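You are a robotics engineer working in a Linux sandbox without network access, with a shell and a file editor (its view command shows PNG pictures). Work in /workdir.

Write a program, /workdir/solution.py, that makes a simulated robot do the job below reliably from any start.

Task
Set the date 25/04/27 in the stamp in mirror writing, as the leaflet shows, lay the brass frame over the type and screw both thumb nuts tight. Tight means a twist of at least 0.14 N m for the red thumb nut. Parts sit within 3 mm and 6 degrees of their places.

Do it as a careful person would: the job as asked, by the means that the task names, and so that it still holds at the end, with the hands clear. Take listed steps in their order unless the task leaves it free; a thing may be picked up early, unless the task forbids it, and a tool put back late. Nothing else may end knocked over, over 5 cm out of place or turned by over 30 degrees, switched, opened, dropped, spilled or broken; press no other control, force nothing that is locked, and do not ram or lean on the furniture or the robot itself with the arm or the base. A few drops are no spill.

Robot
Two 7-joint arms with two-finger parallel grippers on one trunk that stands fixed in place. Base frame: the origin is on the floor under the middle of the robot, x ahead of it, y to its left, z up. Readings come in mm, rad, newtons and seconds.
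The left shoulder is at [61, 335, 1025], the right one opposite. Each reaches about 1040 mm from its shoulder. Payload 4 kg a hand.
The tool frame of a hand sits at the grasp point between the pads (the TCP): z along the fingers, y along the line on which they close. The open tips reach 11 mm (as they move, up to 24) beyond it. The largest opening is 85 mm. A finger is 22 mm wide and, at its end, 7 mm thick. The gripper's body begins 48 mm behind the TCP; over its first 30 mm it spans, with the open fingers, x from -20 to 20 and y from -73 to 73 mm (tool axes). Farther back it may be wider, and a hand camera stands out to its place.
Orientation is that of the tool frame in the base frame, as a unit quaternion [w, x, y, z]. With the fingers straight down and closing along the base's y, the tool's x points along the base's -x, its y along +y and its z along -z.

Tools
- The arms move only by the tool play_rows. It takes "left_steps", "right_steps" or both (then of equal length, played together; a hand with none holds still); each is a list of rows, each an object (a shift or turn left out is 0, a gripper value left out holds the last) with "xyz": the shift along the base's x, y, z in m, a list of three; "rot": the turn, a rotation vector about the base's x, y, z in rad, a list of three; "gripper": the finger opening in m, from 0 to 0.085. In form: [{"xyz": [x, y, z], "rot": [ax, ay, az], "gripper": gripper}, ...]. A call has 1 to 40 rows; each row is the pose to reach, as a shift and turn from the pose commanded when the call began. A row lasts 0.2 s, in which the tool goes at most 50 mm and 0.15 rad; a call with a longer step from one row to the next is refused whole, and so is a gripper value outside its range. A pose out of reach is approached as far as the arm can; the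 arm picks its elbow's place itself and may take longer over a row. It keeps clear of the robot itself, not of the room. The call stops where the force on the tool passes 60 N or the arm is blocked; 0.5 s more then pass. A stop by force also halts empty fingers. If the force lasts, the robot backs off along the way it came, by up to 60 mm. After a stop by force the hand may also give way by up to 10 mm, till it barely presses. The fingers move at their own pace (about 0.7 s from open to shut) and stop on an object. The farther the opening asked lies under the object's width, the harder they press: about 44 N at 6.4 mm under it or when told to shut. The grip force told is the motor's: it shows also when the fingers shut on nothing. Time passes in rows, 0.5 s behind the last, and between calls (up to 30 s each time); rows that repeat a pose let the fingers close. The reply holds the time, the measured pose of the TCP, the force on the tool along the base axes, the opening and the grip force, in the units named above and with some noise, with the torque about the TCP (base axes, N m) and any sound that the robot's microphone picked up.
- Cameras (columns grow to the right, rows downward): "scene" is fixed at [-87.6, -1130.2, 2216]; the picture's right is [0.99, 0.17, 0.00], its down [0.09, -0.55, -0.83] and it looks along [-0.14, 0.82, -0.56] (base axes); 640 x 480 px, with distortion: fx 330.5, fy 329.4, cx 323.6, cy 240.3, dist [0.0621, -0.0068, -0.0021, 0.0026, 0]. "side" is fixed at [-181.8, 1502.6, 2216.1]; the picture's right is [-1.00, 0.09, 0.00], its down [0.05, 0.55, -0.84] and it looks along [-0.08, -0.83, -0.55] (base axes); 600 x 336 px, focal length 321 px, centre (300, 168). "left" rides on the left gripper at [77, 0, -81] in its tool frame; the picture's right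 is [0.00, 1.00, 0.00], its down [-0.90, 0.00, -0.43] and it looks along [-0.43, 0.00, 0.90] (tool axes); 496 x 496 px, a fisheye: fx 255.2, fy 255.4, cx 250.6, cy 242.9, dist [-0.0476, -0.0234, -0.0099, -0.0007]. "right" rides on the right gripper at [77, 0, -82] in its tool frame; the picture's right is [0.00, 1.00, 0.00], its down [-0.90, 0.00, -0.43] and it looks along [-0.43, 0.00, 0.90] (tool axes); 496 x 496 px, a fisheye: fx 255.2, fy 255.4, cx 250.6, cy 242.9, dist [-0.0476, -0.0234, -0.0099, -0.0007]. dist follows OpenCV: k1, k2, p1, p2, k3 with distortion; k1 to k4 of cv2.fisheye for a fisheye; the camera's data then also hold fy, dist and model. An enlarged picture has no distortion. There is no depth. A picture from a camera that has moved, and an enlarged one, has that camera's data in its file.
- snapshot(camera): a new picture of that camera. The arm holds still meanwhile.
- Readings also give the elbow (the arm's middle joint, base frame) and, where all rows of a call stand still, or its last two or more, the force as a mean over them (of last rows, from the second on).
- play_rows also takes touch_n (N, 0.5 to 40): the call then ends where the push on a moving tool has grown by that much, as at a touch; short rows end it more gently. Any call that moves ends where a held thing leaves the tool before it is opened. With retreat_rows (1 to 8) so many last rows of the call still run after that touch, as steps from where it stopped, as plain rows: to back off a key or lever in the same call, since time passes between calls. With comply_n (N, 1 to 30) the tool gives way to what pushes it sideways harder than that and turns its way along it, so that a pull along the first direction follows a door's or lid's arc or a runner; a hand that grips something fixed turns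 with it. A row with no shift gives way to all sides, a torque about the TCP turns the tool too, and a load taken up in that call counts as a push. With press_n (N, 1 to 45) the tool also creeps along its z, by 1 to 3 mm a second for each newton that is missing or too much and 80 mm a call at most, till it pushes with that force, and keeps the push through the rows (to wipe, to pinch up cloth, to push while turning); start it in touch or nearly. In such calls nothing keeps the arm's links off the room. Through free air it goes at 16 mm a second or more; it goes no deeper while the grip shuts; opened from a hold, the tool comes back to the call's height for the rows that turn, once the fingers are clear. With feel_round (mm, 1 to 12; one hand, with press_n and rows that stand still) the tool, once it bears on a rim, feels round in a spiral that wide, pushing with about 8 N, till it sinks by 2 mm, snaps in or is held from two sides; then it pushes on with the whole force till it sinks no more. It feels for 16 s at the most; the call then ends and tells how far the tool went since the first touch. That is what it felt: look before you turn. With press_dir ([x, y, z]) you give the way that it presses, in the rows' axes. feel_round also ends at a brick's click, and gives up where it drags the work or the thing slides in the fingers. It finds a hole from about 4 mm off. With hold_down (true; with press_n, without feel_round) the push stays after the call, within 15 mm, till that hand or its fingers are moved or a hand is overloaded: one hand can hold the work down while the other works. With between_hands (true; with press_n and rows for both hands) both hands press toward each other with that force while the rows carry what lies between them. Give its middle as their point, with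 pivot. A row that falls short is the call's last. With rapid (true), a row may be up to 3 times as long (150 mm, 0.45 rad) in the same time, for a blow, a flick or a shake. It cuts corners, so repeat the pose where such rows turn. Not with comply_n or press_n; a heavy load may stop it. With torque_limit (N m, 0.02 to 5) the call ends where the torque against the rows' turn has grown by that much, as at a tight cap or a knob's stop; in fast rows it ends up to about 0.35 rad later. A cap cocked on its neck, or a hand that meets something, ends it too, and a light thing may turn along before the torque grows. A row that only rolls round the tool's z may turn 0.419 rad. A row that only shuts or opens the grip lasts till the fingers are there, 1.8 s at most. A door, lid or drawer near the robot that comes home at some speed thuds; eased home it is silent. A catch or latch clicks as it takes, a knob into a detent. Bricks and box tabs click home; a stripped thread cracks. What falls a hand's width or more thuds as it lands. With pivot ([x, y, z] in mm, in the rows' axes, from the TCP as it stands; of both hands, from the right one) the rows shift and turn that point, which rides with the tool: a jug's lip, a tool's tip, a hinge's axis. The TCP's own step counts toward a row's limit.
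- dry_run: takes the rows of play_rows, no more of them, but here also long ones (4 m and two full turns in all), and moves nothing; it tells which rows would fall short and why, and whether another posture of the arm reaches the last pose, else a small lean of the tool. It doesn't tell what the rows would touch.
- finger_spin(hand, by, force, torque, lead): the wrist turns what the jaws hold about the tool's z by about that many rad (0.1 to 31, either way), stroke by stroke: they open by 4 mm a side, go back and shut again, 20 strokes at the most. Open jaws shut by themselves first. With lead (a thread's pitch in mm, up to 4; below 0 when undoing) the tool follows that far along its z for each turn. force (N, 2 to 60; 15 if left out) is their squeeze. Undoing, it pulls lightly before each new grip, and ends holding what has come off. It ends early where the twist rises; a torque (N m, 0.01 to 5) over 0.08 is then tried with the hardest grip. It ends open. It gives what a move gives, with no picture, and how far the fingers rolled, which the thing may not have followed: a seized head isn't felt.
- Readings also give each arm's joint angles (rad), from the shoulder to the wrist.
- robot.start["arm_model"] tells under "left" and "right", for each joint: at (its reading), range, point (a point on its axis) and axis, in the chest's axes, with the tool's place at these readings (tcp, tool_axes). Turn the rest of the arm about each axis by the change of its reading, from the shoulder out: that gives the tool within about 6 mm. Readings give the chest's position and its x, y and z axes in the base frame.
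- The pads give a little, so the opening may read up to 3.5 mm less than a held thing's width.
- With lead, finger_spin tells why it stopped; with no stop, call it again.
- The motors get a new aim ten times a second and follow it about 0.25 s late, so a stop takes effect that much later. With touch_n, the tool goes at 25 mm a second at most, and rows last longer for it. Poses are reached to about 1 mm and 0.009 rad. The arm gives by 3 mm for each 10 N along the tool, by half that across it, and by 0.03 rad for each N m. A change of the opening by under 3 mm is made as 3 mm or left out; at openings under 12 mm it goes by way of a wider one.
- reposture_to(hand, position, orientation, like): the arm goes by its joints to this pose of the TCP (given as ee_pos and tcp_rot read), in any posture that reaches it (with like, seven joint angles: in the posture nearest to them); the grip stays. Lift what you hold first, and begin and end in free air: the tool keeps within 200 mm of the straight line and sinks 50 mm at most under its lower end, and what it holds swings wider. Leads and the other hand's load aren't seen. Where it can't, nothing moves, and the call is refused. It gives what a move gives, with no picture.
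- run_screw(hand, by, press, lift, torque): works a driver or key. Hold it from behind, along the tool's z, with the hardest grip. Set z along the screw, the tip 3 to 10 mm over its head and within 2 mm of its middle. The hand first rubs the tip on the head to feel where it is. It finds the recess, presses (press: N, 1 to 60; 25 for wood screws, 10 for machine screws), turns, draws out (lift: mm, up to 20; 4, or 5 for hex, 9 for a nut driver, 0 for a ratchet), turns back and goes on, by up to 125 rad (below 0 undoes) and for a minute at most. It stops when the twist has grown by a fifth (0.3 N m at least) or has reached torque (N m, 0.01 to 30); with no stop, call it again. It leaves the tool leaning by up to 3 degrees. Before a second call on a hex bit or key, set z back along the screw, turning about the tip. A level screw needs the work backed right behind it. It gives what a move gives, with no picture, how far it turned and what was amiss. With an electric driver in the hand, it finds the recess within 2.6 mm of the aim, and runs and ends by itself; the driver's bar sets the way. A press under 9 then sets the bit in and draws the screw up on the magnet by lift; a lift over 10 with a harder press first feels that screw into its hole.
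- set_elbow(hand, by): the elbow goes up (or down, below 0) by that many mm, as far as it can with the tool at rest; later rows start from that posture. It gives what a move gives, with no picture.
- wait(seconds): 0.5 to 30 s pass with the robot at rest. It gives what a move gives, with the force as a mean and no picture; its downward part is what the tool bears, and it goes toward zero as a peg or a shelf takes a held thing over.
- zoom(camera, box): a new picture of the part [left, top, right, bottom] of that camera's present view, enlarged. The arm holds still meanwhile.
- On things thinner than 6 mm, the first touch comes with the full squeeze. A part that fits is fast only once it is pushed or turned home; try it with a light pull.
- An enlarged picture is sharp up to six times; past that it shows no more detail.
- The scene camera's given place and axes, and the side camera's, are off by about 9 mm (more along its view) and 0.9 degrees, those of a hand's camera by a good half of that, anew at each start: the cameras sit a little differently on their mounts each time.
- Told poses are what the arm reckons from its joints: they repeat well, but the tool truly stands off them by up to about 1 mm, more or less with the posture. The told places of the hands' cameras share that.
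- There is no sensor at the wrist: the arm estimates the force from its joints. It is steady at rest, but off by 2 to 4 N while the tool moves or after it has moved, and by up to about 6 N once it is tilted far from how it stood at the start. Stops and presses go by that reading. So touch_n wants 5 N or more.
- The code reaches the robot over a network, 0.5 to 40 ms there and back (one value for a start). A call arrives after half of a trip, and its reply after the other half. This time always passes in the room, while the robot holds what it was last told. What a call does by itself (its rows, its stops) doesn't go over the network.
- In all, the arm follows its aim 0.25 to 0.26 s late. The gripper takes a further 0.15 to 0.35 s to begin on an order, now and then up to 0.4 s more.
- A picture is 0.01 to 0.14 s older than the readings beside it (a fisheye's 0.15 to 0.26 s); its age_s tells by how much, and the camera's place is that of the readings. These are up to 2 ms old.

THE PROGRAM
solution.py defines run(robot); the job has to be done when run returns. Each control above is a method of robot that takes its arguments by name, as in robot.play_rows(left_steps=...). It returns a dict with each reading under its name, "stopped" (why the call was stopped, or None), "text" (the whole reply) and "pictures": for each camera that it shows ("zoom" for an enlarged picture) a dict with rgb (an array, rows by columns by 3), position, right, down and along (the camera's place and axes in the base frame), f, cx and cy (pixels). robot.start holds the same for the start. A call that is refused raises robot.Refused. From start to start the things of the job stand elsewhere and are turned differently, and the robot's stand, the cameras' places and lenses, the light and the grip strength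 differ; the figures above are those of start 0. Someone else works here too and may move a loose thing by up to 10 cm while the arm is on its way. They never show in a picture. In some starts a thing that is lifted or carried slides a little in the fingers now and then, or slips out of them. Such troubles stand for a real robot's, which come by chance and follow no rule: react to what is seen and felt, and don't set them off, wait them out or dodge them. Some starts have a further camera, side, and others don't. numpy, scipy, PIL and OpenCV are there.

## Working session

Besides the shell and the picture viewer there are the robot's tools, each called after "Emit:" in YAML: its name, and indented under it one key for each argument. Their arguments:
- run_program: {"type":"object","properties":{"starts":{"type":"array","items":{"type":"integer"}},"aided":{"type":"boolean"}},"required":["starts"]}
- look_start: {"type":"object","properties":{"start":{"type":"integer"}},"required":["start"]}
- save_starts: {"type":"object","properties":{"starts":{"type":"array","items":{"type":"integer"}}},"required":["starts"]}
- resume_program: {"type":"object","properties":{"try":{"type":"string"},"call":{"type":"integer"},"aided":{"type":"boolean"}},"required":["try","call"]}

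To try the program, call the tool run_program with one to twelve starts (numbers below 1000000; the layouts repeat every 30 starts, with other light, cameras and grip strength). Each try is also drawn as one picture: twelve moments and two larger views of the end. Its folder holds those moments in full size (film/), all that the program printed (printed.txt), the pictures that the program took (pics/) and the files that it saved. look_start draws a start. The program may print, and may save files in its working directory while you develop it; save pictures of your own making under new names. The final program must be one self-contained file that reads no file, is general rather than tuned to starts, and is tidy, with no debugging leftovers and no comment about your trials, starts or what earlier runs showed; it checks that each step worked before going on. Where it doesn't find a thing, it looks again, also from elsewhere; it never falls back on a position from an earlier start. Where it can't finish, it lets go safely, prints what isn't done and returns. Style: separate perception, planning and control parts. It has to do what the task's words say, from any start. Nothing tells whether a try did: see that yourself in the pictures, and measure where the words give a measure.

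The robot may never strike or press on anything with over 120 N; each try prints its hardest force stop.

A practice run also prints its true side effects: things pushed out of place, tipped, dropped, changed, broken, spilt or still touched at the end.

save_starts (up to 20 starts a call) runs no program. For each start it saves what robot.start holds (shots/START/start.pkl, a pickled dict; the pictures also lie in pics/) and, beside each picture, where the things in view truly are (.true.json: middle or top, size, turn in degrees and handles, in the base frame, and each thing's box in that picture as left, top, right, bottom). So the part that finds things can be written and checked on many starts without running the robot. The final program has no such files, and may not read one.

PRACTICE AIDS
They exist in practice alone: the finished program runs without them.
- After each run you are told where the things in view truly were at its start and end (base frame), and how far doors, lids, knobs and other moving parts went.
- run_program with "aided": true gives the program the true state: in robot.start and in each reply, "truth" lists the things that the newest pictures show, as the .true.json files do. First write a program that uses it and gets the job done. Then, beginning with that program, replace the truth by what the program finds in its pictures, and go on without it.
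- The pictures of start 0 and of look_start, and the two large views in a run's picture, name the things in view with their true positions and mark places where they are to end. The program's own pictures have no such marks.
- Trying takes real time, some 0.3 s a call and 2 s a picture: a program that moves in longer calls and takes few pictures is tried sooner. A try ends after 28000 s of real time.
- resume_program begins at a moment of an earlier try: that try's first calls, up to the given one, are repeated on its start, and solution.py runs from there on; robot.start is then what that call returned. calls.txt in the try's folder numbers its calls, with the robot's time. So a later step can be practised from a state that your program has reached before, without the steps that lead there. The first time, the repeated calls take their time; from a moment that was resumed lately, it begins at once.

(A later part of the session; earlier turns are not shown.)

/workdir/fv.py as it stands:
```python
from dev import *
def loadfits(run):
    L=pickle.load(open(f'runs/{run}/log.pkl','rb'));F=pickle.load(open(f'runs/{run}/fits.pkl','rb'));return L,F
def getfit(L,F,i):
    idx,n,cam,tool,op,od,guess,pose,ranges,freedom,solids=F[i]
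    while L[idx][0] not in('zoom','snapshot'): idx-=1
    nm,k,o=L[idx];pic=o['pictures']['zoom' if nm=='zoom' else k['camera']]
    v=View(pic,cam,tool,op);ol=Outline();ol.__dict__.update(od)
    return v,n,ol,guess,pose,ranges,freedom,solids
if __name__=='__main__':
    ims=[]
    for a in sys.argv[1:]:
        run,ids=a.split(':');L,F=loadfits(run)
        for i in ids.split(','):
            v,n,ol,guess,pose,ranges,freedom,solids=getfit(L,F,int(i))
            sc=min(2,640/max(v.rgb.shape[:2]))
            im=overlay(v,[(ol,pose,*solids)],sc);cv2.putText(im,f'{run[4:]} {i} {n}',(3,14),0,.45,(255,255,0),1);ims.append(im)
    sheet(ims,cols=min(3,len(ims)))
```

```bash
cd /workdir; cat src/g_job.py | head -330
```

```text
# ======================================================================================
# The job's steps
# ======================================================================================

# Searches as (ranges, freedom): for a stamp that should not have moved, and for one that may have.
STAMP_NEAR = ([2, 2, 0, 0, 0, 0], [2, 2, 0.3, 0, 0, 0.004])
STAMP_FAR = ([9, 9, 0, 0, 0, 0.06], [5, 5, 0.3, 0, 0, 0.05])
# Sideways offsets for renewed tries at a fit, in the holder's axes.
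PROBES = [(0, 0), (0, 0), (0.5, 0), (-0.5, 0), (0, 0.5), (0, -0.5), (1, 0), (-1, 0), (0, 1), (0, -1)]
SNUG_TWIST, TIGHT_TWIST = 0.095, 0.205       # N m; the job asks for 0.14
HOLD_DOWN = 15.0          # N; this push on a nut keeps the holder from turning along
CORNER_LEVER = 0.011      # m; times the squeeze, the twist at which a nut's corners force the pads apart


class Kind:
    """A kind of part and how it is held. `freedom` tells how well its pose between the fingers is known."""

    def __init__(self, name, body, widths, opening, outline=None, freedom=None):
        self.name, self.body, self.widths, self.opening = name, body, widths, opening
        self.outline, self.freedom = outline, freedom

    def fits(self, opening):
        return self.widths[0] < opening < self.widths[1]


TYPES = {character: Kind(f"type '{character}'", TYPE_BODY, (14.5, 18.5), 26.0, type_outline(character),
                         [1, 0.2, 0.3, 0.002, 0.005, 0.003]) for character in DATE}
A_FRAME = Kind("frame", FRAME_BODY, (33.0, 38.0), 46.0, FRAME, [1, 0.5, 0.5, 0.01, 0.02, 0.01])
A_NUT = Kind("nut", NUT_BODY, (17.0, 22.5), 28.0, NUT, [1, 0.3, 0.3, 0, 0, 0])
A_HOLDER = Kind("holder", None, (34.0, 50.0), 50.0)


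class Job:
    def __init__(self, robot):
        self.robot = robot
        self.arm = self.bench = self.survey = None
        self.mishap = np.eye(4)             # where the hand was when a step last failed
        self.load = self.held = None        # the kind of part in the hand, and its pose there
        self.surveys, self.survey_fresh = 0, False
        self.types_set, self.frame_laid, self.tight = 0, False, False
        self.nuts_on, self.nuts_down = set(), set()     # as ends of the holder, 1 and -1
        self.twists, self.presses = {1: 0.0, -1: 0.0}, {1: 9.0, -1: 9.0}

    # ---- the whole job

    def do(self):
        """Goes step by step; after a step that failed it frees the hand and looks at everything anew."""
        self.take_position()
        failures = 0
        while not self.tight:
            try:
                if failures or not self.surveys:
                    self.put_down()
                    self.look_round()
                    self.bring_holder_near()
                self.next_step()
                failures, self.survey_fresh = 0, False
            except (Trouble, self.robot.Refused) as trouble:
                failures, self.mishap = failures + 1, self.arm.tool
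                if failures == 6 or self.surveys > 20:
                    raise
                print(f"Looking again: {trouble}.")

    def next_step(self):
        if self.types_set < len(DATE):
            self.set_type()
        elif not self.frame_laid:
            self.lay_frame()
        elif self.nuts_on - self.nuts_down:
            self.run_nut_down(max(self.nuts_on - self.nuts_down))
        elif len(self.nuts_on) < 2:
            self.put_nut_on(max({1, -1} - self.nuts_on))
        else:
            self.tighten()

    def undone(self):
        steps = [(self.types_set == len(DATE), f"setting the characters {DATE[self.types_set:]}"),
                 (self.frame_laid, "laying the frame"), (len(self.nuts_on) == 2, "putting on both nuts"),
                 (self.tight, "tightening the nuts")]
        return [name for done, name in steps if not done]

    def withdraw(self):
        """Sets down what is still in the hand and takes the hand clear."""
        self.put_down()
        self.go(survey_poses(self.arm.shoulder, self.bench.mat, 0)[1])

    # ---- moving and handling

    def go(self, goal, opening=None, **options):
        """Travels over the things to this pose; a hand that leans far keeps higher."""
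        arm = self.arm
        lean = max(lean_of(goal), lean_of(arm.aim))
        height = self.bench.table + TRAVEL_HEIGHT + 80 * max(0.0, lean - 0.5)
        arm.move(*travel_path(arm.shoulder, arm.aim, goal, height), opening=opening, **options)

    def go_look(self, tool):
        """Travels to a pose to look from; empty fingers open wide, out of the picture."""
        self.go(tool, None if self.load else FULL_OPENING)

    def holds(self):
        return self.load.fits(self.arm.opening)

    def grasp(self, kind, grip, part):
        self.arm.move(grip, pace=5.0, rest=1, touch_n=14.0)
        self.arm.set_fingers(0.0)
        self.load, self.held = kind, centred(np.linalg.inv(self.arm.tool) @ part)
        if not self.holds():
            width = self.arm.opening
            self.release()
            raise Trouble(f"the fingers shut to {width} mm instead of on the {kind.name}")

    def release(self):
        self.arm.set_fingers(max(self.load.opening, self.arm.opening + 6))
        self.load = self.held = None

    def tool_for(self, part):
        return part @ np.linalg.inv(self.held)

    def set_down(self, part):
        """Lowers the load to this pose by touch and lets go."""
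        goal = self.tool_for(part)
        self.go(raised(goal))
        for _ in range(3):
            if self.arm.lower(goal, 2.0, pace=2.0) < 5:
                break
        self.release()

    def set_aside(self, keep_free=()):
        """Puts the load down on the nearest free place of the table, and tells its pose there."""
        arm, bench, body = self.arm, self.bench, self.load.body
        here = level_pose([*(arm.tool @ self.held)[:2, 3], 0], yaw_and_lean(arm.tool)[0])
        for _, part in ways_down(body, self.held, arm.opening, bench.table):
            place = bench.free_place(body, here @ part, self.held, self.load.opening, keep_free)
            if place is not None:
                self.set_down(place)
                return place
        raise Trouble(f"there is no place to set the {self.load.name} down")

    def put_down(self):
        """Frees the hand: the frame goes back to its rest, a smaller part to a free place. Tells where."""
        if self.load is None or not self.holds():
            self.load = self.held = None
            return None
        if self.load.body is not FRAME_BODY or self.bench.rest is None:
            return self.set_aside()
        place = facing(self.bench.rest, yaw_of(self.arm.tool @ self.held))
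        place = at_height(place, self.bench.table + REST_HEIGHT + FRAME_THICKNESS)
        self.set_down(place)
        return place

    # ---- parts that have fallen

    def recover(self, kind, first=()):
        """Looks for a part, first at these places, and handles it until it stands in order; tells its pose then."""
        bench, survey = self.bench, self.survey
        if not self.survey_fresh:
            raise Trouble(f"the {kind.name} is not where it should be")
        if kind is A_FRAME:
            seen = [place for height in (12.0, 35.0, 55.0) for place in survey.frames(height, 0.25)[:1]]
        else:
            seen = survey.lumps(self.solids())
        for place in [*first, *seen, *bench.hiding_places(kind.body, self.mishap)]:
            pose = self.examine(kind.body, place)
            if pose is not None:
                break
        else:
            raise Trouble(f"the {kind.name} is not to be found")
        for _ in range(7):
            if bench.in_order(kind.body, pose, self.solids()):
                return level_pose(pose[:3, 3], yaw_of(pose))
            print(f"Putting the {kind.name} right.")
            grip = bench.stray_grip(kind.body, pose, self.solids())
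            place = self.drag_stray(kind, pose) if grip is None else self.move_stray(kind, pose, *grip)
            pose = None if place is None else self.examine(kind.body, self.middle_of(kind.body, place))
            if pose is None:
                break
        raise Trouble(f"the {kind.name} does not stay as it was set down")

    def middle_of(self, body, pose):
        return level_pose(transform(pose, body.middle), yaw_of(pose if body is FRAME_BODY else self.bench.mat))

    def examine(self, body, place):
        """The pose of a part near this place, from pictures taken from three sides; None if there is none."""
        bench, corner = self.bench, np.array([*body.half, 0])
        taken = [transform(pose, TYPE_BODY.middle) for pose in [pose for _, pose in bench.types] + [
            bench.holder @ type_seat(index) for index in range(self.types_set)]]
        taken += [transform(pose, NUT_BODY.middle) for pose in bench.nuts + [
            bench.holder @ nut_seat(end) for end in self.nuts_on]]
        for _ in range(2):
            views = []
            for tool in bench.close_poses(place):
                self.go_look(tool)
                views.append(self.arm.zoom(transform(place, box_corners(-corner, corner))).tinted(self.survey.gain))
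            poses = find_body(views, body, place, self.solids(), taken * (body is not FRAME_BODY))
            pose = next((pose for pose in poses if bench.admits(body, pose, self.stamp())), None)
            if pose is None or np.abs(difference(place, self.middle_of(body, pose))[:3]).max() < 13:
                break
            place = self.middle_of(body, pose)
        return pose

    def move_stray(self, kind, pose, grip, held, width):
        self.go(grip @ make_pose(-GRIP_LIFT * UP), width + 10)
        self.grasp(Kind(kind.name, kind.body, (width - 4, width + 2), width + 10), grip, pose)
        self.held = held
        return self.put_down()

    def drag_stray(self, kind, pose):
        arm, (tool, way) = self.arm, self.bench.stray_drag(kind.body, pose, self.solids())
        self.go(raised(tool), 0.0)
        arm.lower(tool, 4.0)
        arm.follow([shifted(arm.aim, by - 2 * UP) for by in (0, way)], pace=3.0, touch_n=20.0)
        arm.move(raised(arm.aim))
        return shifted(pose, way)

    # ---- finding the things

    def take_position(self):
        """Finds the mat, parks the arm that is farther from it and calibrates the other's camera."""
        arms = [Arm(self.robot, side) for side in ("left", "right")]
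        views = [arm.view_of(arm.lens) for arm in arms]
        for spin in (0.7, -1.4, None):
            mat = find_mat(views)
            if mat is not None:
                break
            if spin is None:
                raise Trouble("the mat is not to be seen")
            for arm in arms:
                arm.move(tool_pose(arm.aim[:3, 3], yaw_and_lean(arm.aim)[0] + spin))
                views.append(arm.snapshot())
        arm, idle = sorted(arms, key=lambda arm: np.linalg.norm(arm.shoulder - mat[:3, 3]))
        self.arm, self.bench = arm, Bench(mat, arm.shoulder)
        idle.move(*parking_path(idle.shoulder, idle.tool, mat))
        for pose in survey_poses(arm.shoulder, mat, 0):
            self.go(pose)
            if arm.calibrate():
                return
        raise Trouble("the hand's camera does not show the fingers clearly")

    def stamp(self):
        return stamp_outline(self.types_set, self.frame_laid, self.nuts_on)

    def solids(self):
        return self.bench.solids(self.stamp())

    def look_round(self):
        """Looks over the whole table and finds every part anew."""
        arm, bench, views = self.arm, self.bench, []
        self.surveys, self.survey_fresh = self.surveys + 1, True
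        for pose in survey_poses(arm.shoulder, bench.mat, self.surveys - 1):
            self.go_look(pose)
            views.append(arm.snapshot())
        survey = self.survey = Survey(views, bench.mat)
        if not self.find_stamp() and (self.types_set < len(DATE) or self.frame_laid):   # else the frame may hide it
            raise Trouble("the holder is not to be seen")
        holder = [(bench.holder, [((-104, -22, -HOLDER_HEIGHT), (104, 22, THREAD_START))])]
        bench.rack, bench.types, bench.nuts = next(iter(survey.racks()), None), [], survey.nuts(holder)
        bench.frame = None if self.frame_laid else next(iter(survey.frames()), None)
        bench.rest = next(iter(survey.rests(holder)), bench.frame if bench.rest is None else bench.rest)

    def find_stamp(self):
        """Finds the holder, and sees whether the frame has got into place meanwhile."""
        bench, survey, was_laid = self.bench, self.survey, self.frame_laid
        known = [] if bench.holder is None else [bench.holder]
        options = [] if self.nuts_on else [(False, guess) for guess in survey.holders() + known]
        if self.types_set == len(DATE):
            options = [(True, guess) for guess in survey.frames(HOLDER_HEIGHT + FRAME_SEAT)] + options
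        for self.frame_laid, guess in options:
            guess = at_height(guess, bench.table + HOLDER_HEIGHT)
            if self.look_at_holder(facing(guess, yaw_of(bench.holder)) if known else guess):
                return True
        self.frame_laid = was_laid
        return False

    def look_at_holder(self, guess):
        """Measures the holder, and with it the table's height. Returns the picture if the holder is there."""
        bench, (ranges, freedom) = self.bench, STAMP_FAR
        self.go_look(look_pose(bench.shoulder, guess, 0, 85))
        view = self.arm.zoom(transform(guess, box_corners((-116, -32, 0), (116, 32, 20))))
        fit = measure(view, self.stamp(), guess, ranges, freedom)
        freedom = [5, 5, 0.3 if self.types_set else 3, 0, 0, 0.05]
        fit = measure(view, self.stamp(), fit.pose, np.divide(ranges, 4), freedom)
        if not fit.good:
            return None
        bench.holder = fit.pose
        bench.mat = at_height(bench.mat, fit.pose[2, 3] - HOLDER_HEIGHT)
        return view

    def inspect(self):
        """Checks from above that the stamp is where it was, with all that has been put on it."""
        view = self.look_at_holder(self.bench.holder)
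        if not view or characters_set(view, self.bench.holder) < self.types_set:
            raise Trouble("the stamp does not look as it should")

    def track_stamp(self, view):
        solids = [(view.tool @ self.held, self.load.outline.boxes)] if self.load else []
        fit = track(view, self.stamp(), self.bench.holder, STAMP_NEAR, STAMP_FAR, solids)
        if not fit.good:
            if self.load:
                self.look_round()       # or the load might be set down on the holder
            raise Trouble("the holder is no longer where it was")
        self.bench.holder = fit.pose

    def track_load(self, view):
        if not self.holds():
            raise Trouble(f"the {self.load.name} is no longer in the hand")
        fit = track_held(view, self.load.outline, view.tool @ self.held, self.load.freedom)
        if not fit.good:
            raise Trouble(f"the {self.load.name} does not sit in the hand as it did")
        self.held = np.linalg.inv(view.tool) @ fit.pose

    def hover(self, seat, lift, low, high):
        """Holds the load over its seat and measures it in a picture of this box round the seat."""
        goal = self.tool_for(shifted(self.bench.holder @ seat, lift * UP))
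        self.go(goal, **({"touch_n": 14.0} if distance(goal, self.arm.aim) < 6 else {}))
        view = self.arm.zoom(transform(self.bench.holder @ seat, box_corners(low, (*high, lift))))
        self.track_load(view)
        return view

    # ---- making the holder workable

    def bring_holder_near(self):
        bench = self.bench
        for _ in range(3):
            if bench.holder_workable():
                return
            spot, in_way = bench.holder_spot()
            for nut in in_way:
                self.shift_nut(nut, [(spot, HOLDER_HALF)])
            if in_way:
                self.inspect()
```

```bash
cd /workdir; sed -n 330,600p src/g_job.py; cat src/f_control.py
```

```text
                self.inspect()
            self.carry_holder(spot)
            if not self.look_at_holder(spot):
                raise Trouble("the holder is not where it was set down")

    def carry_holder(self, spot):
        arm, bench = self.arm, self.bench
        grip = reachable_grip(arm.shoulder, bench.holder[:3, 3] - 22 * UP, yaw_of(bench.holder), 44.0, rise=22.0)
        self.go(raised(grip), 66.0)
        self.track_stamp(arm.zoom(transform(bench.holder, box_corners((-110, -28, 0), (20, 28, 20)))))
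        lift = bench.lift_between(bench.holder, spot) * UP
        self.grasp(A_HOLDER, grip, bench.holder)
        goal = finger_pose(spot[:3, 3] - 22 * UP, yaw_of(spot), 44.0)
        try:
            arm.move(within_reach(arm.shoulder, shifted(grip, lift), 0.0), shifted(goal, lift), pace=10.0)
        finally:
            arm.lower(at_height(arm.aim, goal[2, 3]), 6.0, force=10.0, pace=2.5)
            self.release()

    # ---- the types

    def set_type(self):
        arm, bench = self.arm, self.bench
        character, seat = DATE[self.types_set], type_seat(self.types_set)
        if not bench.types:
            self.read_rack()
            self.find_missing_types()
        self.pick_type(character)
        self.insert_type(seat)
        self.go(shifted(arm.aim, 35 * UP))
        view = arm.zoom(transform(bench.holder @ seat, box_corners((-40, -22, -FACE_SEAT), (14, 22, 0))))
        if not shows_character(view, bench.holder @ seat, character):
            raise Trouble("the type does not sit in its pocket")
        self.types_set += 1

    def read_rack(self):
        bench = self.bench
        if bench.rack is None:
            raise Trouble("the rack is not to be seen")
        faces = at_height(bench.rack, bench.table + RACK_FLOOR + TYPE_HEIGHT)
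        self.go_look(look_pose(bench.shoulder, faces, 50, 130))
        views = [self.arm.zoom(transform(faces, box_corners((side * 125, -60, 0), (side * -10, 60, 0))))
                 for side in (-1, 1)]
        bench.types = read_types(views, faces, RACK_HALF)

    def find_missing_types(self):
        """Any type that is still needed and is not in the rack may be in the way, so it is fetched first."""
        bench = self.bench
        for _ in range(4):
            missing = Counter(DATE[self.types_set:]) - Counter(character for character, _ in bench.types)
            if not missing:
                return
            face = self.recover(TYPES[min(missing)])
            self.go_look(look_pose(bench.shoulder, face, 50, 70))
            view = self.arm.zoom(transform(face, box_corners((-25, -25, 0), (25, 25, 0))))
            bench.types += read_types([view], face, (18, 18))[:1]
        raise Trouble("not all the characters are to be seen")

    def pick_type(self, character):
        arm, bench, kind = self.arm, self.bench, TYPES[character]
        guess = max((pose for name, pose in bench.types if name == character),
                    key=lambda pose: pose[2, 3] < bench.table + TYPE_HEIGHT + 4)    # first what is not in the rack
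        bench.types = [(name, pose) for name, pose in bench.types if pose is not guess]
        self.go(shifted(self.type_grip(guess), 23 * UP), 30.0)
        view = arm.zoom(transform(guess, box_corners((-16, -20, -TYPE_HEIGHT), (16, 20, 0))))
        fit = measure(view, kind.outline, guess, [4, 4, 0, 0, 0, 0.1], [3, 3, 0.3, 0, 0, 0.1])
        if not fit.good or not shows_character(view, fit.pose, character):
            self.recover(kind, [self.middle_of(TYPE_BODY, guess)])
            raise Trouble(f"the {kind.name} did not stand as it should")
        self.grasp(kind, self.type_grip(fit.pose), fit.pose)

    def type_grip(self, pose):
        return reachable_grip(self.arm.shoulder, transform(pose, [-2.5, 0, -15.5]), yaw_of(pose), 2 * STEM_HALF[1])

    def insert_type(self, seat):
        self.track_stamp(self.hover(seat, TYPE_HEIGHT + 6, (-50, -24, -FACE_SEAT), (14, 24)))
        for probe in PROBES:
            self.track_stamp(self.hover(seat, POCKET_DEPTH + 7, (-45, -22, -FACE_SEAT), (11, 22)))
            goal = self.tool_for(self.bench.holder @ seat @ make_pose([*probe, 0]))
            if self.arm.lower(goal, 2.0) < POCKET_DEPTH - 5:
                return self.release()
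        raise Trouble("the type does not go into its pocket")

    # ---- the frame

    def lay_frame(self):
        """The frame hides the holder, so that is measured first and then only checked through the window."""
        arm, bench, seat = self.arm, self.bench, make_pose(FRAME_SEAT * UP)
        for _ in range(2):
            if bench.frame is None or bench.rest is None or distance(bench.frame, bench.rest) > 10:
                bench.frame = None
                bench.frame = facing(self.recover(A_FRAME), yaw_of(bench.mat))
            self.inspect()
            if self.pick_frame():
                break
        else:
            raise Trouble("the frame does not lie as it should")
        clear = FACE_SEAT - FRAME_SEAT + FRAME_THICKNESS
        self.hover(seat, clear + 14, (-112, -26, 0), (30, 26))
        for probe in PROBES:
            view = self.hover(seat, clear + 5, (-108, -24, 0), (30, 24))
            if sum(shows_character(view, bench.holder @ type_seat(index), DATE[index]) for index in range(3, 8)) < 3:
                raise Trouble("the holder is no longer where it was")
            goal = self.tool_for(bench.holder @ seat @ make_pose([*probe, 0]))
            lowest = bench.holder[2, 3] + 1.0 + tip_length(2 * FRAME_HALF[1])       # the tips stay over the holder
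            if arm.lower(at_height(goal, max(goal[2, 3], lowest)), 0.0) < 4:
                self.release()
                self.frame_laid = True
                return self.inspect()
        raise Trouble("the frame does not go over the types")

    def pick_frame(self):
        arm, bench = self.arm, self.bench
        guess, bench.frame = bench.frame, None
        self.go(shifted(bench.frame_grip(guess), 50 * UP), FRAME_OPENING)
        view = arm.zoom(transform(guess, box_corners((-116, -28, 0), (60, 28, 0))))
        fit = locate(view, FRAME, guess, [9, 5, 0, 0, 0, 0.05], [5, 5, 0.7, 0, 0, 0.05])
        if not fit.good or not bench.in_order(FRAME_BODY, fit.pose, self.solids()):
            return False
        self.grasp(A_FRAME, bench.frame_grip(fit.pose), fit.pose)
        return True

    # ---- the nuts

    def pick_nut(self, guess, grip):
        arm, bench = self.arm, self.bench
        bench.nuts = [other for other in bench.nuts if other is not guess]
        if grip is not None:
            self.go(shifted(grip, 26 * UP), NUT_OPENING)
            nut = level_pose(guess[:3, 3], yaw_and_lean(grip)[0])
            view = arm.zoom(transform(nut, box_corners((-24, -24, -NUT_HEIGHT), (24, 24, 0))))
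            fit = locate(view, NUT, nut, [11, 11, 0, 0, 0, 0], [5, 5, 0.3, 0, 0, 0])
            if fit.good and colour_match([view.tinted(self.survey.gain)], NUT_BODY, fit.pose)[1].sum() > 0:
                return self.grasp(A_NUT, shifted(grip, (fit.pose - nut)[:3, 3]), fit.pose)
        self.recover(A_NUT, [guess])
        raise Trouble("the nut did not lie as it should")

    def shift_nut(self, nut, keep_free=()):
        """Moves a nut to a free place within easy reach."""
        bench = self.bench
        self.pick_nut(nut, bench.nut_grip(nut))
        bench.nuts.append(self.set_aside(keep_free))
        return bench.nuts[-1]

    def put_nut_on(self, end):
        arm, bench = self.arm, self.bench
        if len(bench.nuts) + len(self.nuts_on) < 2:
            bench.nuts.append(self.recover(A_NUT))
        nut = min(bench.nuts, key=lambda nut: distance(nut, bench.stud(end)))
        if bench.nut_grip(nut, upright=True) is None:
            nut = self.shift_nut(nut)
        self.pick_nut(nut, bench.nut_grip(nut, upright=True))
        seat = nut_seat(end, THREAD_START) @ level_pose([0, 0, 0], bench.stroke_yaw(end) - yaw_of(bench.holder))
        for probe in PROBES:
            view = self.hover(seat, 28, (-45, -24, FRAME_SEAT - THREAD_START), (14, 24))
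            self.track_stamp(view)
            stud = measure(view, STUD, bench.stud(end), [1, 1, 0, 0, 0, 0], [0.6, 0.6, 0, 0, 0, 0],
                           [(view.tool @ self.held, NUT.boxes)])
            goal = self.tool_for(bench.holder @ seat @ make_pose([*probe, 0]))
            goal = shifted(goal, (stud.pose - bench.stud(end))[:3, 3] * stud.good)
            arm.follow([shifted(goal, 10 * UP)], pace=5.0, rest=0, touch_n=12.0)
            if arm.lower(goal, 3.0, pace=1.0) < 2:
                self.release()
                self.nuts_on.add(end)
                return
        raise Trouble("the nut does not go onto its stud")

    def look_at_nut(self, end, swing=0.0):
        """Measures how far a nut stands over the frame. The holder may have turned along by up to `swing`."""
        arm, bench = self.arm, self.bench
        yaw = bench.stroke_yaw(end)
        self.go(shifted(stroke_pose(bench.stud(end), yaw, 0.0), 18 * UP), STROKE_OPENING)
        seat = nut_seat(end) @ level_pose([0, 0, 0], yaw - yaw_of(bench.holder))
        view = arm.zoom(transform(bench.holder @ seat, box_corners((-50, -24, -NUT_HEIGHT), (22, 24, 6))))
        guess = at_height(bench.holder, bench.table + HOLDER_HEIGHT)
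        bench.holder = follow_turn(view, self.stamp(), guess, nut_seat(end), -swing)
        self.track_stamp(view)
        gap = nut_gap(view, bench.holder @ seat)
        if gap is None:
            self.nuts_on.discard(end)
            self.nuts_down.discard(end)
            self.twists[end] = 0.0
            raise Trouble("the nut is not on its stud")
        arm.move(stroke_pose(bench.stud(end), bench.stroke_yaw(end), 0.0), pace=5.0, rest=1, touch_n=14.0)
        return gap

    def stroke(self, end, start, stop, press):
        """Takes the nut and turns it, aiming `press` mm too low so that the holder stays put.

        Tells the twist at the end and how much push was lacking. Twist and push are what goes when the
        fingers open, as long as the hand stays still then and the tips have not slid down onto the frame.
        """
        arm, stud, yaw = self.arm, self.bench.stud(end), self.bench.stroke_yaw(end)
        back = angles(wrap(yaw_and_lean(arm.aim)[0] - yaw), start)
        stopped = arm.play([stroke_pose(stud, yaw, angle) for angle in [*back, start, start]], {-1: 0.0})
        level, narrow = arm.tool[2, 3], arm.opening
        if not stopped and A_NUT.fits(narrow):
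            stopped = arm.play([stroke_pose(stud, yaw, angle, press) for angle in [start, *angles(start, stop)]])
        tool, width, squeeze, twist, push = arm.tool, arm.opening, arm.squeeze, arm.twist, arm.push
        arm.set_fingers(STROKE_OPENING)
        if stopped or not A_NUT.fits(width):
            raise Trouble("the fingers did not get hold of the nut")
        if level - tool[2, 3] > 3.5:
            return 0.0, -3.0
        if np.linalg.norm((arm.tool - tool)[:3, 3]) > 0.8:
            return 0.0, 0.0
        twist, push = twist - arm.twist, push - arm.push
        if width > narrow + 0.55 and twist > 0.1:
            twist = max(twist, CORNER_LEVER * squeeze)
        return twist, min(HOLD_DOWN, 0.47 * squeeze) - push

    def run_nut_down(self, end):
        """Runs a nut down to just over the frame; a lone tight nut would tip the frame."""
        for _ in range(6):
            strokes = int((self.look_at_nut(end) - 0.1) / THREAD_PITCH * 2 * np.pi / LONG_SWING)
            if strokes < 2:
                return self.nuts_down.add(end)
            for _ in range(min(strokes, 16)):
                if self.stroke(end, LONG_SWING / 2, -LONG_SWING / 2, 5.0)[0] > SNUG_TWIST:
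                    break
        raise Trouble("the nut does not run down its thread")

    def turn_flat(self, end):
        """Turns a nut on by one of its flats, in steps that get smaller once it is snug."""
        steps = np.linspace(NUT_FLAT / 2, -NUT_FLAT / 2, 7 if self.twists[end] > SNUG_TWIST else 4)
        self.look_at_nut(end)
        for start, stop in zip(steps, steps[1:]):
            twist, lack = self.stroke(end, start, stop, self.presses[end])
            self.presses[end] = np.clip(self.presses[end] + lack / 2, 6.0, 15.0)
            self.twists[end] = max(self.twists[end], twist)
            if twist > TIGHT_TWIST:
                break
        self.look_at_nut(end, NUT_FLAT)

    def tighten(self):
        """Tightens the nuts by turns, so that the frame stays flat. Either only adds to the other's load."""
        for end in (-1, 1) * 16:
            if self.twists[end] <= TIGHT_TWIST:
                self.turn_flat(end)
        if min(self.twists.values()) <= TIGHT_TWIST:
            raise Trouble("a nut does not get tight")
        self.inspect()
        self.tight = True


def run(robot):
    job = Job(robot)
    try:
        job.do()
    except (Trouble, robot.Refused) as trouble:
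        print(f"Stopped: {trouble}. Not done: {', '.join(job.undone())}.")
    try:
        if job.bench:
            job.withdraw()
    except (Trouble, robot.Refused) as trouble:
        print(f"The hand could not be taken clear: {trouble}")
# ======================================================================================
# Control: one arm, its fingers and its camera
# ======================================================================================

class Arm:
    def __init__(self, robot, side):
        self.robot, self.side = robot, side
        self.reading = robot.start
        self.lens = robot.start["pictures"][side]
        self.shoulder = shoulder_of(robot.start, side)
        self.mount = np.linalg.inv(self.tool) @ told_camera(self.lens)
        self.told_mount = self.mount
        self.aim = self.tool

    # ---- readings

    def read(self, name):
        return self.reading[f"{self.side}_{name}"]

    @property
    def tool(self):
        w, x, y, z = self.read("tcp_rot")
        return make_pose(self.read("ee_pos"), Rotation.from_quat([x, y, z, w]).as_matrix())

    @property
    def opening(self):
        return self.read("gripper_width")

    @property
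    def squeeze(self):
        return self.read("gripper_force")

    @property
    def twist(self):
        return self.read("ft_torque")[2]

    @property
    def push(self):
        return self.read("wrist_force")[2]

    @property
    def winding(self):
        """How far the last joint has turned the tool from the middle of its range, about the upward axis."""
        return self.read("joint angles")[6] * (1 if self.side == "right" else -1)

    # ---- pictures

    def view_of(self, picture):
        rotation = told_camera(picture)[:3, :3] @ self.told_mount[:3, :3].T
        tool = make_pose(self.tool[:3, 3], rotation)
        return View(picture, tool @ self.mount, tool, self.opening)

    def calibrate(self):
        """Measures how the camera sits on the hand; tells whether that worked."""
        self.mount = self.told_mount
        views = [self.zoom(transform(self.tool, box_corners((-22, side * 30, -36), (22, side * 60, 22))))
                 for side in (-1, 1)]
        fit = fit_fingers(views)
        if fit.quality > 0.8:
            self.mount = np.linalg.inv(fit.pose) @ views[0].camera
        return fit.quality > 0.8

    def snapshot(self):
        return self.view_of(self.robot.snapshot(camera=self.side)["pictures"][self.side])

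    def zoom(self, points):
        """An enlarged picture that shows these points."""
        box = zoom_box(self.lens, self.tool @ self.mount, np.array(points))
        return self.view_of(self.robot.zoom(camera=self.side, box=box)["pictures"]["zoom"])

    # ---- motion

    def play(self, poses, fingers=None, **options):
        """Plays the poses as one call's rows and tells why the arm stopped early, or None.

        Rows count from the commanded pose, which `aim` keeps track of. `fingers` maps rows to openings.
        """
        start = self.aim
        rows = [{"xyz": ((pose[:3, 3] - start[:3, 3]) / 1000).tolist(),
                 "rot": turn_vector(pose[:3, :3] @ start[:3, :3].T).tolist()} for pose in poses]
        for row, opening in (fingers or {}).items():
            rows[row]["gripper"] = float(opening) / 1000
        self.reading = self.robot.play_rows(**{f"{self.side}_steps": rows}, **options)
        stopped = self.reading["stopped"]
        if not stopped:
            self.aim = poses[-1]
        elif "row's line" in self.reading["text"]:
            way = poses[-1][:3, 3] - start[:3, 3]
            self.aim = shifted(start, way * ((self.tool - start)[:3, 3] @ way) / (way @ way))
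        else:
            self.aim = self.tool
        return stopped

    def follow(self, waypoints, opening=None, pace=40.0, rest=2, **options):
        """Goes straight from waypoint to waypoint and rests at the last, so that pictures are true."""
        here, winding, poses = self.aim, self.winding, []
        for there in waypoints:
            leg, winding = plan_leg(self.shoulder, here, there, winding, pace)
            poses += leg + [there]
            here = there
        for part in split_path(self.aim, poses[:-1] + [here] * rest):
            stopped = self.play(part, None if opening is None else {0: opening}, **options)
            if stopped:
                return stopped
            opening = None
        return None

    def move(self, *waypoints, **options):
        """A move through free air; where it ends shows how well the commanded pose is known."""
        for _ in range(3):
            stopped = self.follow(waypoints, **options)
            if stopped:
                raise Trouble(f"the arm was stopped: {stopped}")
            error = difference(self.aim, self.tool)
            if np.linalg.norm(error[:3]) < 2.5 and np.linalg.norm(error[3:]) < 0.025:
                self.aim = self.aim @ nudge(0.15 * error)
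                return
            self.aim, waypoints = self.tool, waypoints[-1:]
        raise Trouble("the arm did not get to its goal")

    def lower(self, goal, beyond, force=7.0, pace=1.5):
        """Sinks straight down on this pose and a little beyond; tells how high over it the tool stopped."""
        waypoints = [at_height(goal, self.aim[2, 3] - 1), shifted(goal, -beyond * UP)]
        self.follow(waypoints, pace=pace, rest=0, touch_n=force)
        return self.tool[2, 3] - goal[2, 3]

    def set_fingers(self, opening):
        self.play([self.aim], {0: opening})
```

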